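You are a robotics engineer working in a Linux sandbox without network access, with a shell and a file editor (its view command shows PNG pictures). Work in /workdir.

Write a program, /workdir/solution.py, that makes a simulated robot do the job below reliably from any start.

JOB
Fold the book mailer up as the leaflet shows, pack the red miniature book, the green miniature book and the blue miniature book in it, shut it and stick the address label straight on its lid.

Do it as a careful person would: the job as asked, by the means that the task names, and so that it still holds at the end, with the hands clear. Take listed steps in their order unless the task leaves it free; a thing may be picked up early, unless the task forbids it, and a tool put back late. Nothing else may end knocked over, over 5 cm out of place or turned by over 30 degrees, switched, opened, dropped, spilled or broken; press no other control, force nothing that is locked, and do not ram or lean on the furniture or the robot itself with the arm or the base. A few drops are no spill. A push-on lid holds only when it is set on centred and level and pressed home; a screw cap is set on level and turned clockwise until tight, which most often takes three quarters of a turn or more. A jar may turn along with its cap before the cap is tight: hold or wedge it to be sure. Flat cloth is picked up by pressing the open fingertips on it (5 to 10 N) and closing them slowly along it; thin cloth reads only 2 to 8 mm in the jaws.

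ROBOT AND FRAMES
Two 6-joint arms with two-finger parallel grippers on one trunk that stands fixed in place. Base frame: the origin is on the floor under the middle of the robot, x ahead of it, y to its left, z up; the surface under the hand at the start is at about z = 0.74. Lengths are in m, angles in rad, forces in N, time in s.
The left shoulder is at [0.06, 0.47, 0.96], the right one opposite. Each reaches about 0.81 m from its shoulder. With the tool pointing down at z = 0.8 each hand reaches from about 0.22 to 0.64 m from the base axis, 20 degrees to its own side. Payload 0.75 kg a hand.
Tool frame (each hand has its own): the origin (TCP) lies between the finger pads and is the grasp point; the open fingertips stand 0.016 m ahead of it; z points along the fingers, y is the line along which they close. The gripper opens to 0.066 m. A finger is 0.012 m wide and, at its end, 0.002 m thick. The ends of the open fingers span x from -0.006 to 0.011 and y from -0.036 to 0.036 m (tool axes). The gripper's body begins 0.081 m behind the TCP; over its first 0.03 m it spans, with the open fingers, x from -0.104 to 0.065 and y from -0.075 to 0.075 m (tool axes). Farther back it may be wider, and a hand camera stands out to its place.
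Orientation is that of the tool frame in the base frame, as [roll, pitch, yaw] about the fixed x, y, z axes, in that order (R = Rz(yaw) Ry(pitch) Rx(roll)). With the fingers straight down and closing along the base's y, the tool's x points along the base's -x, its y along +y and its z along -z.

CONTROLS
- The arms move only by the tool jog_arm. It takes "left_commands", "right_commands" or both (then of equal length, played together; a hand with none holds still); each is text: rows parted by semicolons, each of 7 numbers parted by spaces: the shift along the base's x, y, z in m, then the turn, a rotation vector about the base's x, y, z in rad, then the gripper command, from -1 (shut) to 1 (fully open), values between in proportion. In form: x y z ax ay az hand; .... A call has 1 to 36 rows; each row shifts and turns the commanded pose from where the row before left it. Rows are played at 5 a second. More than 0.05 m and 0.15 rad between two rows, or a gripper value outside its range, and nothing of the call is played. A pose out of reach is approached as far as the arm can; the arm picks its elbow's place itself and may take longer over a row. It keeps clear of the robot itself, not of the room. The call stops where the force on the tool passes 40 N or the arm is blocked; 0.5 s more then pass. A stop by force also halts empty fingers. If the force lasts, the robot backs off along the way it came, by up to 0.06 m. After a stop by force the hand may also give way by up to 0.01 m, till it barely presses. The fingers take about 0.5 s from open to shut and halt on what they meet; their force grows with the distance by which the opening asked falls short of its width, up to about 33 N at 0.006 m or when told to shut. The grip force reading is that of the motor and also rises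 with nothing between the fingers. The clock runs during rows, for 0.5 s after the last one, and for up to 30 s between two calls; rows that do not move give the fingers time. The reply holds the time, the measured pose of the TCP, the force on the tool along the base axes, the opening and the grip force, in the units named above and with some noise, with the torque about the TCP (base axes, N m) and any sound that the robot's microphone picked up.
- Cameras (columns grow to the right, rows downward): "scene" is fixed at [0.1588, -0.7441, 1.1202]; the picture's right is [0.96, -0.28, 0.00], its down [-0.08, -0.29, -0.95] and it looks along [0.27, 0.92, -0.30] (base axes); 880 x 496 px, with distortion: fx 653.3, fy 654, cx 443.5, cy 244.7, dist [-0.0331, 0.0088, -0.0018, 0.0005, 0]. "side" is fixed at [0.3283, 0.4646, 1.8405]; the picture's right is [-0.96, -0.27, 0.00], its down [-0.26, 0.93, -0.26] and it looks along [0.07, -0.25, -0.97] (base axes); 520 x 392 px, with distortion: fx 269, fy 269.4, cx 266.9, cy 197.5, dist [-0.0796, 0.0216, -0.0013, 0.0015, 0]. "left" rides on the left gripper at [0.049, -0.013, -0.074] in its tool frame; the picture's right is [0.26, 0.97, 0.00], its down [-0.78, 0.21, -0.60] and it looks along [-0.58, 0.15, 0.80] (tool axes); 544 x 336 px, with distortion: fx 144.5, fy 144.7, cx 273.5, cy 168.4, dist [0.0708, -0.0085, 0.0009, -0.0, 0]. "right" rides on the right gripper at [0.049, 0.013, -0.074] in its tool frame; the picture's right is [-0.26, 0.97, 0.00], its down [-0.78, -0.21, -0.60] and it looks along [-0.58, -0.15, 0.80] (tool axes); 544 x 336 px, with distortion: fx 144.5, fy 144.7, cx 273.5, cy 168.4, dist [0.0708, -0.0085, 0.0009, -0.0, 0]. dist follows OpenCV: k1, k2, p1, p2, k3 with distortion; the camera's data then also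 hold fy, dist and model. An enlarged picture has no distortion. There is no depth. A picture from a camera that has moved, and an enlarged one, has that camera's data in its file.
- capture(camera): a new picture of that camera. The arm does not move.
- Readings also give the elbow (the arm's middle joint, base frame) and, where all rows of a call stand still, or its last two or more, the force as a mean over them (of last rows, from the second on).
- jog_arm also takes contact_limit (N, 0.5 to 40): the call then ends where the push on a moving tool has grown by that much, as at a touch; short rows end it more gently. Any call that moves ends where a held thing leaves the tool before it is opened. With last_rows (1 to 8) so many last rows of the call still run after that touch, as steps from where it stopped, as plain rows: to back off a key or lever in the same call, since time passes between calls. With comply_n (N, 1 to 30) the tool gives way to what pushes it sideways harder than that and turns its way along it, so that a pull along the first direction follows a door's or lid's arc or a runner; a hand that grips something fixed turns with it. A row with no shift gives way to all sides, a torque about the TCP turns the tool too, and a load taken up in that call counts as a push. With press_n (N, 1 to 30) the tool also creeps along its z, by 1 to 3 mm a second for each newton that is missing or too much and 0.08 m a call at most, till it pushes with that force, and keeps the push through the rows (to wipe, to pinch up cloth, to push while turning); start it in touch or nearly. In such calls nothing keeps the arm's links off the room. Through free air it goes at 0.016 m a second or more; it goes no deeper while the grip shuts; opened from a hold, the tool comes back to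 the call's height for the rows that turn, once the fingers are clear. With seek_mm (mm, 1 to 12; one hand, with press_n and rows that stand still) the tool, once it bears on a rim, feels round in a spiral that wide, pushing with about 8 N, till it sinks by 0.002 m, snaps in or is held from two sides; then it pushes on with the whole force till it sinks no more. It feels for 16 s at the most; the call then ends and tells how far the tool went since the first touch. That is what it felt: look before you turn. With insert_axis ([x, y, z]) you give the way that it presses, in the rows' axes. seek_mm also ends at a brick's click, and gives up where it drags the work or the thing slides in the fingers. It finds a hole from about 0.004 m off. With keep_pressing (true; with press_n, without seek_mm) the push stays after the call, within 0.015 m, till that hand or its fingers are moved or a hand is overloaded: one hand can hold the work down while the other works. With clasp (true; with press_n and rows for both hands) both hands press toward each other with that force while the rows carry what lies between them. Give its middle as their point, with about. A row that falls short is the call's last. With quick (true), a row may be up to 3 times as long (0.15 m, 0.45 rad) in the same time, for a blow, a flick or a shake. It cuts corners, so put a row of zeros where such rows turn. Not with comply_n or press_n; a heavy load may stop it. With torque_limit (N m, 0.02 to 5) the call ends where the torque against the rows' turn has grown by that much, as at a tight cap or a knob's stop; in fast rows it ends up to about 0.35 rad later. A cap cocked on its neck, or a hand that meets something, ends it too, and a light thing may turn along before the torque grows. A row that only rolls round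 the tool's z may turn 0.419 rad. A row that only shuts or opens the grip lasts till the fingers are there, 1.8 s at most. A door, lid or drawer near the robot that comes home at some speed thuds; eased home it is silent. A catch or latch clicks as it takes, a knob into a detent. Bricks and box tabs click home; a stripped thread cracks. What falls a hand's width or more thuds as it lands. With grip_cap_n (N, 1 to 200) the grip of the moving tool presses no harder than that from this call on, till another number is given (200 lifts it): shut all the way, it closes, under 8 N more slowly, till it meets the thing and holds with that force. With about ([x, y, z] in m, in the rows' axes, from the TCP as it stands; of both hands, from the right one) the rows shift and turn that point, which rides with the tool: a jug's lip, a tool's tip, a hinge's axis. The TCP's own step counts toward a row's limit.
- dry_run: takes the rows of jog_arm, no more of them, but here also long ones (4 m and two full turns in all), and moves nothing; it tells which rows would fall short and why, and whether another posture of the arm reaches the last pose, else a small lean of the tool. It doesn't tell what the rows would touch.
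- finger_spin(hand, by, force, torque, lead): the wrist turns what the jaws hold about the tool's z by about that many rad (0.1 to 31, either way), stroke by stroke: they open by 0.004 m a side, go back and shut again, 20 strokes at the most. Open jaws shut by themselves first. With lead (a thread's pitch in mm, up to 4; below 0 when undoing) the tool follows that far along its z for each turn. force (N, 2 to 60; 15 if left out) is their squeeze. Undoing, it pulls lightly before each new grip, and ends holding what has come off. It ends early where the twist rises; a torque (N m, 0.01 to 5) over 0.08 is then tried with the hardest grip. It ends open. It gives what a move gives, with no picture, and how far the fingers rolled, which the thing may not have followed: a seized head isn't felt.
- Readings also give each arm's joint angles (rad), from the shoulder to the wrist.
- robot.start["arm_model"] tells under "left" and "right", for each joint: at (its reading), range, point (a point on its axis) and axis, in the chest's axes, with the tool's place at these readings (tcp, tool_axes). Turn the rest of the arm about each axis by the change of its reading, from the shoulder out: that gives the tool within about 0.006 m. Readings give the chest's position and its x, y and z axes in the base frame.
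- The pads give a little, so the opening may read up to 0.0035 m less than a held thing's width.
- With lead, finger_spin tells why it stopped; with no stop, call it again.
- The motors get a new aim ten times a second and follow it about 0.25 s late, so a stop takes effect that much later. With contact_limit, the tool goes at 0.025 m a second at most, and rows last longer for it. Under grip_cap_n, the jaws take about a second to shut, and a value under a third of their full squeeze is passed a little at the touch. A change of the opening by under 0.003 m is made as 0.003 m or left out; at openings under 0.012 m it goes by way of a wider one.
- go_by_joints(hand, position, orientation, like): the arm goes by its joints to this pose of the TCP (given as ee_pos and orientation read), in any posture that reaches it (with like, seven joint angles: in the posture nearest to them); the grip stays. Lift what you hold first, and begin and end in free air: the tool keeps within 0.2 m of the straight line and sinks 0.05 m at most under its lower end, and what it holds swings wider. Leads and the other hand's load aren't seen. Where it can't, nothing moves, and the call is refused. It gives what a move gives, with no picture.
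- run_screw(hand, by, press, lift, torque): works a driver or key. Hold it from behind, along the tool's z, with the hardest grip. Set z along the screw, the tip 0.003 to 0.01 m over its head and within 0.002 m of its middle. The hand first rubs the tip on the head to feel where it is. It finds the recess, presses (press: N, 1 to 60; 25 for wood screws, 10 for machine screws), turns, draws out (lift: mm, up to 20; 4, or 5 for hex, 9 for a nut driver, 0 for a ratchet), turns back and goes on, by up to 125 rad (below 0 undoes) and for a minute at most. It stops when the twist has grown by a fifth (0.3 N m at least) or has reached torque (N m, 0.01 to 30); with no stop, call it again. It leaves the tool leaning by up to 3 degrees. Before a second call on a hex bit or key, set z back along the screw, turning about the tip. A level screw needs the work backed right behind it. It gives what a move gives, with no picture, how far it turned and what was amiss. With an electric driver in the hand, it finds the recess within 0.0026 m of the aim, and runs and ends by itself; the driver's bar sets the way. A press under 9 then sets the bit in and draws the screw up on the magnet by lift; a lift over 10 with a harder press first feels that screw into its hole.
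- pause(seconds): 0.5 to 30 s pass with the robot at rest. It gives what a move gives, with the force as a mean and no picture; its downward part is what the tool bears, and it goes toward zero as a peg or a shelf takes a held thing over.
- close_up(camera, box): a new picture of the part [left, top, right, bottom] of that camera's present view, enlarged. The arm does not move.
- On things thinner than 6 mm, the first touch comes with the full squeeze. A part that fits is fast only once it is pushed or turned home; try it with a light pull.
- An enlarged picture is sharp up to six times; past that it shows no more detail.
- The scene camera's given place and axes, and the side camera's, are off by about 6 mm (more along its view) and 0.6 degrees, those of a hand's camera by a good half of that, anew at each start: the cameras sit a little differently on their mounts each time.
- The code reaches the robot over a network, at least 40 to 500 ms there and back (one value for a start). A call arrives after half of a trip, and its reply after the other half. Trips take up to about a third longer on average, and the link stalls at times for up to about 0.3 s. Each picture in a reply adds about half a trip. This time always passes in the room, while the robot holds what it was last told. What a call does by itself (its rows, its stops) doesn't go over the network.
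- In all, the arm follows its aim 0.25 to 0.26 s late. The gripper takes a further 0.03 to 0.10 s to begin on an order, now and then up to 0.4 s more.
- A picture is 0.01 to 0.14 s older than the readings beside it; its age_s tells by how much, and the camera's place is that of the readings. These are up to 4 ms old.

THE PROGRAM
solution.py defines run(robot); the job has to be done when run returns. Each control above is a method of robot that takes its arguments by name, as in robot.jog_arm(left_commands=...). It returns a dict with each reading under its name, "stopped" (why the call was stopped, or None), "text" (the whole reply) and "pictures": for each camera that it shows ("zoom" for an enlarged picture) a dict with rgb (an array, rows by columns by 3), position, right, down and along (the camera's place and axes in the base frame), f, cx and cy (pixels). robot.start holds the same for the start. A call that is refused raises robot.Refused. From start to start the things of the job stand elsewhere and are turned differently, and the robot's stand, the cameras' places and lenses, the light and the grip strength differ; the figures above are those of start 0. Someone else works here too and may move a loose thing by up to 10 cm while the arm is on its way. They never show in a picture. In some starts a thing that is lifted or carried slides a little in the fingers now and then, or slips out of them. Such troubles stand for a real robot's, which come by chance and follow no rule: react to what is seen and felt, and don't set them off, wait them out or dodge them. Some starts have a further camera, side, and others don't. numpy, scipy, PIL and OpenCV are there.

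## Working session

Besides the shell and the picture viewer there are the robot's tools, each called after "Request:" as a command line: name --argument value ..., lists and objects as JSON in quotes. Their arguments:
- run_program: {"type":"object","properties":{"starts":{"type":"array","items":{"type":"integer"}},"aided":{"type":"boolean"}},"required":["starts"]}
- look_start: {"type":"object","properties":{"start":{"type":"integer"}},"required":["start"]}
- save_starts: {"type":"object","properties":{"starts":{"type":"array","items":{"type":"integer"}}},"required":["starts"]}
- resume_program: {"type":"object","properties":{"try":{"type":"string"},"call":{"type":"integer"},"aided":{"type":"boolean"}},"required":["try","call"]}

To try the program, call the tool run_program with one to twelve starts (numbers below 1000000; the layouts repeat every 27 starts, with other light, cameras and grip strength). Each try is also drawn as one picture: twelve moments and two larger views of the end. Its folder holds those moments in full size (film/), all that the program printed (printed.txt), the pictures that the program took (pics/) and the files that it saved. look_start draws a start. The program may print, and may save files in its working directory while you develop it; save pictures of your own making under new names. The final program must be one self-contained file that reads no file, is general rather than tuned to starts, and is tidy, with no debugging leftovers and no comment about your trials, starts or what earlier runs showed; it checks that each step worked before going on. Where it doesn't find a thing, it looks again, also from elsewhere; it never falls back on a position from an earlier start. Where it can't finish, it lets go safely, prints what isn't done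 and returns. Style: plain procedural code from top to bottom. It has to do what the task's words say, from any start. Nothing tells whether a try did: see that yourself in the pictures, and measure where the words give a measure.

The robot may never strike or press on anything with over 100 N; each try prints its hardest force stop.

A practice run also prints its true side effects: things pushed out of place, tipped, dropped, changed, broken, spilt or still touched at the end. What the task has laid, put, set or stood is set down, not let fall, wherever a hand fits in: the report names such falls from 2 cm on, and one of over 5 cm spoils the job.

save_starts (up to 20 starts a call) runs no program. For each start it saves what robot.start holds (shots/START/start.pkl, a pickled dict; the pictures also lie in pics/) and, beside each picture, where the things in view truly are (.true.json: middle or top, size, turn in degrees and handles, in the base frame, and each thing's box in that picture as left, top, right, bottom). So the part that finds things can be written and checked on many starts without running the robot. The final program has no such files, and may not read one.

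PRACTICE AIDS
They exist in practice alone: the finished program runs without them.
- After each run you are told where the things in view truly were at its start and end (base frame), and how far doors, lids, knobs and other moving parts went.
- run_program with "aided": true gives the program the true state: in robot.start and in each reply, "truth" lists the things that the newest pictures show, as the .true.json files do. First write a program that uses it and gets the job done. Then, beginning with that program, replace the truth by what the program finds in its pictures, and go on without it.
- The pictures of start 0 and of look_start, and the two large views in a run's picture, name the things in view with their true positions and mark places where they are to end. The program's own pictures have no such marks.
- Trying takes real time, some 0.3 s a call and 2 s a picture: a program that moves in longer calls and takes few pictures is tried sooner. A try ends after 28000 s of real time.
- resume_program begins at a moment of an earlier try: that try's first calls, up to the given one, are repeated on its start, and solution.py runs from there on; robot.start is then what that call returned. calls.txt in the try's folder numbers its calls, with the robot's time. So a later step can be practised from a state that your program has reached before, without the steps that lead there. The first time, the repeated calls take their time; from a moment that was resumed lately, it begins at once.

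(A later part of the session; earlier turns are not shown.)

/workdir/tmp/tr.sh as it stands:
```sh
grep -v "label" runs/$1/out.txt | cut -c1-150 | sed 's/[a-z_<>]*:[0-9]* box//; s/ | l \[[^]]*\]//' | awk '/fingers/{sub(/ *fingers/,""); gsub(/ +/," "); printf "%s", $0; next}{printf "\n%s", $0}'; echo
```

Request:
resume_program --try "104_start63" --call 242 --aided true

```text
start 63: the program ran to its end; ended at 398 s after 28 calls; force stops 2, the hardest at 47 N; side effects: parcel front is still touched; parcel left side is still touched; parcel left inner is still touched; picture: runs/108_start63/film.png
truly, at the start (base frame, m): book mailer middle [0.35, 0.075, 0.741], turned -123.0 degrees; miniature book middle [0.506, 0.328, 0.76], turned -40.0 degrees; book mailer inside top [0.353, 0.073, 0.743], turned -123.0 degrees; miniature book middle [0.571, 0.415, 0.76], turned -37.0 degrees; miniature book middle [0.636, 0.501, 0.76], turned -34.0 degrees; address label middle [0.396, -0.253, 0.815], turned -104.0 degrees; book mailer left inner wall middle [0.46, 0.247, 0.741], turned to -0.0 degrees (shut 90.0, open 0.0); book mailer left front ear middle [0.347, 0.222, 0.741], turned to -0.0 degrees (shut 90.0, open 0.0); book mailer right outer wall middle [0.278, -0.039, 0.741], turned to -0.0 degrees (shut 90.0, open 0.0); book mailer left wall top middle [0.441, 0.219, 0.741], turned to -0.0 degrees (shut 90.0, open 0.0); book mailer right wall top middle [0.259, -0.068, 0.741], turned to -0.0 degrees (shut 90.0, open 0.0); book mailer right back ear middle [0.353, -0.072, 0.741], turned to 0.0 degrees (shut 90.0, open 0.0); book mailer right front ear middle [0.215, 0.016, 0.741], turned to -0.0 degrees (shut 90.0, open 0.0);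 book mailer right inner wall middle [0.241, -0.097, 0.741], turned to -0.0 degrees (shut 90.0, open 0.0); book mailer left outer wall middle [0.423, 0.189, 0.741], turned to -0.0 degrees (shut 90.0, open 0.0); book board middle [0.571, 0.415, 0.746], turned -37.0 degrees
truly, at the end (base frame, m): book mailer middle [0.356, 0.058, 0.741], turned -86.0 degrees; miniature book middle [0.506, 0.328, 0.76], turned -40.0 degrees; book mailer inside top [0.36, 0.058, 0.743], turned -86.0 degrees; miniature book middle [0.571, 0.415, 0.76], turned -37.0 degrees; miniature book middle [0.636, 0.501, 0.76], turned -34.0 degrees; address label middle [0.396, -0.253, 0.815], turned -104.0 degrees; book mailer left front ear middle [0.321, 0.152, 0.771], turned to 99.4 degrees (shut 90.0, open 0.0); book mailer left wall top middle [0.35, 0.158, 0.806], turned to 66.9 degrees (shut 90.0, open 0.0); book mailer left inner wall middle [0.351, 0.14, 0.78], turned to 83.3 degrees (shut 90.0, open 0.0); book mailer left outer wall middle [0.349, 0.161, 0.773], turned to 90.1 degrees (shut 90.0, open 0.0); book mailer right front ear middle [0.299, -0.063, 0.772], turned to -38.2 degrees (shut 90.0, open 0.0); book mailer left back ear middle [0.381, 0.157, 0.773], turned to 96.4 degrees (shut 90.0, open 0.0); book mailer front wall middle [0.305, 0.055, 0.773], turned to 91.3 degrees (shut 90.0, open 0.0); book mailer right outer wall middle [0.364, -0.077, 0.742], turned to 0.3 degrees (shut 90.0, open 0.0); book mailer left lid wing middle [0.411, 0.177, 0.854], turned to -7.0 degrees (shut 90.0, open 0.0); book mailer back wall middle [0.41, 0.062, 0.773], turned to 85.7 degrees (shut 90.0, open 0.0)
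truly, parts that move: book mailer left inner wall turns from 90 (shut) to 0 (open) degrees: -0 at the start, -0 to 83.3 on the way, 83.3 at the end; book mailer left front ear turns from 90 (shut) to 0 (open) degrees: -0 at the start, -0 to 100.9 on the way, 99.4 at the end; book mailer right outer wall turns from 90 (shut) to 0 (open) degrees: -0 at the start, -0 to 0.5 on the way, 0.3 at the end; book mailer left wall top turns from 90 (shut) to 0 (open) degrees: -0 at the start, -0 to 71.9 on the way, 66.9 at the end; book mailer right wall top turns from 90 (shut) to 0 (open) degrees: -0 at the start, -0.3 to -0 on the way, -0.3 at the end; book mailer right back ear turns from 90 (shut) to 0 (open) degrees: 0 at the start, -22.4 to 0 on the way, -22.4 at the end; book mailer right front ear turns from 90 (shut) to 0 (open) degrees: -0 at the start, -38.2 to -0 on the way, -38.2 at the end; book mailer right inner wall turns from 90 (shut) to 0 (open) degrees: -0 at the start, -0 to 0.2 on the way, 0.2 at the end
```

```bash
cd /workdir && sh tmp/tr.sh 108_start63 | tail -12
```

```text
  253  0,0,-0 B86 F93 LBE101 LO71 LT36 g32.4 F[-1, 1, 4] [118.6 -18.9 86.4] [150. -22.3 76.9]
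  255  0,0,-0 B86 F93 LBE101 LO83 LT38 g42.3 F[-2, 2, 5] [ 98.4 -18.9 87.5] [137.3 -21.4 72. ]
  257  0,0,-0 B86 F93 LBE101 LO90 LT42 g51.2 F[2, -1, 4] [ 84.6 -19.6 85. ] [131.3 -21.2 64.1]
  259  0,0,-0 B86 F93 LBE101 LI7 LO91 LT60 g58.7 F[7, -5, 4] [ 76.8 -20. 76.1] [130.6 -21.5 53. ]
  261  0,0,-0 B86 F93 LBE101 LI24 LO90 LT68 g57.6 F[8, -5, 4] [ 68.2 -18.6 65.9] [122.1 -19.3 45.9]
  263  1,0,-0 B86 F93 LBE101 LI20 LO90 LT72 g49.0 F[17, -9, 20] [ 61.1 -15.4 65.5] [108.2 -15.8 49.7]
   STOP 265 roll_flap:1770 stopped in row 2 (left hand): th {'left': 2} ('l', [81, -11, 60], [7.9, -6.3, 0.1], [48, 20, 115, 15, 29, -138])
  265  3,4,-1 B86 F93 LBE101 LI21 LO90 LT71 g45.9 F[-7, 7, 0] [ 59.1 -11. 66.1] [103.6 -11.2 53.8]
   STOP 267 roll_flap:1770 stopped in row 2 (left hand): th {'left': 2} ('l', [81, -10, 63], [4.0, -3.2, 4.3], [51, 22, 110, 4, 37, -127])
  267  3,4,-1 B86 F93 LBE101 LI24 LO90 LT68 g42.3 F[-4, 4, 4] [ 60.4 -10.1 65.8] [100.8 -10.5 59.9]
  269  4,6,-1 B86 F91 LBE96 LI83 LO90 LT67 g26.2 F[10, -4, 4] [ 74.3 -13.6 37.3] [101.9 -14.2 37.6]
cpu 3
```

```bash
cd /workdir && ls && wc -l dev/*.py
```

```text
build.py
dev
exp
geo.py
last.sh
lib.py
mock.py
mont.py
old
pics
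runs
shots
solution.py
start0
tidy.py
tmp
    42 dev/a_head.py
   260 dev/b_arm.py
   100 dev/c_shape.py
   221 dev/d_way.py
   175 dev/e_cam.py
   122 dev/f_cal.py
   206 dev/g_find.py
    58 dev/h_things.py
   212 dev/i_place.py
   185 dev/j_fold.py
   215 dev/k_side.py
   242 dev/l_pack.py
   208 dev/m_shut.py
   163 dev/n_label.py
   134 dev/y_run.py
   125 dev/z_dev.py
  2668 total
```

```bash
cd /workdir && cat dev/k_side.py
```

```text
# ---------------------------------------------------------------- the ears and the side walls

OUTER = lower_finger(pointing(180, 30, 90))
INNER = -lower_finger(pointing(180, 10, -90))


def on_wing(hand, angle, gap=0, back=0):
    """The pose that takes a wing of the upright lid between the fingers, or so many mm short of it."""
    R, t = panel_frames({**S['folds'], 'right wing': angle})['right wing']
    return drawn_back(pose(hand, R @ [120, 165, 0] + t / MM + 1.5 * UP, facing(R @ (-0.5, -0.87, 0), -R[:, 2]), gap), back)


def bend_stances(hand):
    return pinch_stances(OTHER[hand]) + [(hand, on_wing(hand, *x)) for x in [(0, 44, 60), (0,), (-40,), (-17, 36, 60)]]


def bend_wing(hand):
    """Bend a wing backward, so that the side flap does not catch it."""
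    bring(bend_stances, [hand])
    steady_front(OTHER[hand])
    go({hand: on_wing(hand, 5, 44, 60)}, True)
    confirm()
    move(hand, on_wing(hand, 5, 44, 60), *[on_wing(hand, 5, gap) for gap in (44, 20, 0, 0, 0)], speed=0.08)
    if jaws(hand) < 1.2:
        raise Trouble('the wing is not between the fingers')
    move(hand, *[on_wing(hand, *x) for x in [(-10,), (-25,), (-40,), (-40,), (-28,), (-17, 8), (-17, 36), (-17, 36), (-17, 36, 60)]], speed=0.08)
    expect({hand + ' wing': -17})
    park(hand)
    locate('back')


def round_flap(hand, way, crease, height, u, out, gap):
    """The pose with one fingertip so far along from a flap's crease and so far out from the mailer's middle."""
    lean = np.interp(u, [-10, 38], [58 + 2 * way, 48]) - max(0, 35 - height) / 5
    return pose(hand, (crease + u, way * out, height), facing(pointing(180, lean)[:, 2], (0, -1, 0)), gap, way)


def flap_path(hand, way, wall, crease, height, length, angle, dip=0):
    """Poses that come up to an upright flap, sweep it round its crease, pinch it flat on its wall, and let go.

    A sweep that dips so many mm at first spares a wall that is not held."""
    def at(u, out, gap, above=0):
        return round_flap(hand, way, crease, height + above, u, out, gap)

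    radius, bent = length - 13, np.radians(min(angle, 0))
    outside = wall + 27 - 0.75 * length * np.sin(bent)
    sweep = [at(4 + radius * np.cos(a), wall - radius * np.sin(a), np.interp(a, [0, 1.4], [12, 66]), np.interp(a, [0.8, 1.7], [-dip, 0]))
             for a in np.linspace(bent, 2.1, 10)]
    pinch = [at(-14, 25, 36)] + [at(-14, min(49.5, 54 - gap), gap) for gap in (20, 10, 0, 0, 0)]
    release = [at(-12, 52.5 - gap, gap) for gap in (20, 40, length + 9, length + 9)]
    return at(length + 21, outside + 2, 12, 35), [at(length * np.cos(bent) - 9, outside, 12, -dip)] + sweep, pinch, release + [drawn_back(release[-1], 85)]


def pinch_flap(hand, path):
    go({hand: path()[0]}, True)
    confirm()
    start, sweep, pinch, release = path()
    move(hand, start, *sweep, speed=0.08)
    move(hand, *pinch, speed=0.06)
    move(hand, *release, speed=0.08)


def path_stances(hand, path):
    start, sweep, pinch, release = path
    return [(hand, target) for target in (start, *sweep[::3], pinch[-1], release[-1])]


def ear_path(hand, wall):
    return flap_path(hand, 1 if wall == 'back' else -1, swung('back', fold(wall), (0, 86, 0))[0][1], 100, 35, 47,
                     fold('%s %s ear' % (hand, wall)), 22 * (wall == 'back'))


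def on_inner(raised, bend, d):
    """Place (u, height) on the outside of the inner wall, d mm from its crease."""
    R, t = panel_frames({'right outer': raised, 'right top': min(bend, 90), 'right inner': max(0, bend - 90)})['right inner']
    return (R @ [173.1 + d, 0, -2] + t / MM + 1.5 * UP)[[0, 2]]


def under_flap(hand, u, height, lean=30):
    return pose(hand, (u, -28, height), pointing(180, lean, 90), 66, OUTER)


def raise_stances(hand):
    return pinch_stances(OTHER[hand]) + [(hand, under_flap(hand, *x)) for x in [
        (248, 90), (248, 5), (216, 5), on_inner(50, 0, 36), (*on_inner(90, 75, 36), 45), (175, 125)]]


def ear_stances(hand):
    return raise_stances(hand) + path_stances(hand, ear_path(hand, 'back')) + path_stances(hand, ear_path(hand, 'front'))


def fold_ear(hand, wall):
    """Fold an ear of the front or back wall in."""
    ear = '%s %s ear' % (hand, wall)
    bring(ear_stances, [hand])
    steady_front(OTHER[hand])
    S['swept'].add(ear)
    pinch_flap(hand, lambda: ear_path(hand, wall))
    expect({ear: 100, wall: max(fold(wall), 84)})
    park(hand)
    locate(ear, 'back')


def raise_flap(hand):
    """Lift the mailer to get a finger under a side flap, stand that up and break its upper crease."""
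    holder = OTHER[hand]
    bring(raise_stances, [hand])
    steady_front(holder)
    go({hand: under_flap(hand, 248, 90)})
    confirm()
    move(holder, on_front(holder), on_front(holder, 60, v=-48.5), speed=0.06)
    move(hand, *[under_flap(hand, *x) for x in [(248, 10), (240, 5), (216, 5)]], speed=0.08)
    move(holder, on_front(holder), on_front(holder, force=10), speed=0.06)
    move(hand, *[under_flap(hand, *on_inner(a, 0, np.interp(a, [10, 40], [42, 36]))) for a in range(10, 91, 10)],
         *[under_flap(hand, *on_inner(90, bend, 36), 30 + bend / 5) for bend in (20, 40, 60, 78)], speed=0.08)
    move(hand, *[under_flap(hand, *x) for x in [(*on_inner(90, 40, 40), 33), (140, 112), (175, 125)]], speed=0.1)
    expect({hand + ' outer': 50, hand + ' top': 26})
    park(hand)
    locate(hand + ' outer', hand + ' wing')


def astride(hand, height, gap, force=0, u=100, lean=0.5):
    """The pose that takes a side wall between the fingers."""
    return pose(hand, (u, -22, height), pointing(180, lean, -90), gap, push=(0, 0, -force))


def behind_flap(hand, u, height, lean, gap):
    return pose(hand, (u, -22, height), pointing(180, lean, -90 + np.interp(u, [70, 190], [0, 15]) * (height > 70)), gap, INNER)


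def rolling(hand, bend, d):
    """The pose with one finger on the inner wall as it is rolled down, and the other backing the outer wall."""
    lean = np.interp(bend, [70, 110, 145], [24, 17, -3])
    u, height = on_inner(90, bend, d)
    backing = np.interp(bend, [60, 85, 108, 125], [132, 128, 109, 105])
    return behind_flap(hand, u, height, lean, max(13, (backing - u) / np.cos(np.radians(lean))))


def looks_closed(hand):
    return fold(hand + ' outer') > 78 and fold(hand + ' top') + fold(hand + ' inner') > 155


def wall_closed(hand):
    """Whether a side wall looks closed, after it has clicked or has been pressed home twice."""
    return S['pressed'][hand] >= 2 and looks_closed(hand)


def way_to_roll(hand):
    """Poses that stand the side flap up and roll it; one that is rolled already is taken by its outer wall."""
    roll = [rolling(hand, *x) for x in [(35, 20), (60, 20), (85, 26), (108, 36), (125, 44), (140, 48), (150, 48), (158, 46)]]
    if looks_closed(hand):
        return [astride(hand, height, 30) for height in (118, 75, 40, 20)]
    if fold(hand + ' inner') > 35:
        return [pose(hand, (u, -22, height), pointing(180, 24, -90), 66, -INNER) for u, height in [(170, 115), (165, 46), (135, 48), (112, 52)]] + roll[3:]
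    return [behind_flap(hand, *x) for x in [(195, 135, 8, 10), (192, 80, 8, 10), (140, 86, 12, 24)]] + roll


def roll_stances(hand):
    return pinch_stances(OTHER[hand]) + [(hand, target) for target in (
        *way_to_roll(hand), astride(hand, 6, 0), astride(hand, 17, 0, lean=-3), astride(hand, 118, 26))]


def squeeze_wall(hand):
    """Squeeze the side wall shut low down; rolling the hand meanwhile lifts the tab along the floor to its slot."""
    for _ in range(4):
        middle = 104.5 - jaws(hand) / 2
        limit_grip(hand, 8)
        move(hand, *[astride(hand, 17, 0, 6, middle, -3)] * 3, astride(hand, 17, 0, 0, middle, -3))
        middle = 104.5 - jaws(hand) / 2
        limit_grip(hand, FULL_GRIP)
        move(hand, *[astride(hand, 17 + 2 * f, 0, 0, middle + f * (100 - middle), -3 + 10 * f) for f in (0.2, 0.4, 0.6, 0.8, 1, 1, 1)])
        print('   squeezed %.1f' % jaws(hand))  # DEV
        if jaws(hand) < 11:
            break
    move(hand, *[astride(hand, 19, 0)] * 3)


def roll_flap(hand):
    """Roll the inner wall down over the ears, stroke its tab into the slot and press the wall home from above."""
    holder = OTHER[hand]
    bring(roll_stances, [hand])
    steady_front(holder)
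    go({hand: way_to_roll(hand)[0]})
    confirm()
    way, clicks = way_to_roll(hand), S['clicks']
    move(hand, *way[:3], speed=0.08)
    move(hand, *way[3:], speed=0.04)
    expect({hand + ' ' + name: 90 for name in ('outer', 'top', 'inner', 'back ear', 'front ear')})
    squeeze_wall(hand)
    for force in (8, 12, 16, 16):
        if S['clicks'] > clicks:
            break
        print('   stroke', force)  # DEV
        limit_grip(hand, 4)
        press(hand, *[astride(hand, 26, 0)] * 2, speed=0.03)
        limit_grip(hand, force)
        press(hand, *[astride(hand, 26, 0)] * 2, astride(hand, 24, 0, 0.8 * force), astride(hand, 8, 0, 1.25 * force), speed=0.02)
    limit_grip(hand, 8)
    press(hand, *[astride(hand, 15, 0)] * 2)
    u = np.clip(tip(hand)[0], 95, 105)
    limit_grip(hand, FULL_GRIP)
    press(hand, *[astride(hand, 15, 26, u=u)] * 3)
    move(hand, astride(hand, 17, 26, u=u), astride(hand, 78, 26, u=u), speed=0.1)
    move(hand, *[astride(hand, 78, 1, u=u)] * 2, astride(hand, 70, 1, u=u), speed=0.06)
    settle([hand], tries=1)
    press(hand, astride(hand, 66, 1, 2, u), astride(hand, 65, 1, 17, u), speed=0.06)
    print('   top pressed', u, tip(hand))  # DEV
    clicked = S['clicks'] > clicks
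    S['pressed'][hand] += 1 + clicked
    unload(hand, rise=40)
    expect({'back': 90, 'lid': 0})
    park(*HANDS)
    locate('back', *[hand + ' outer'] * (not clicked))
```

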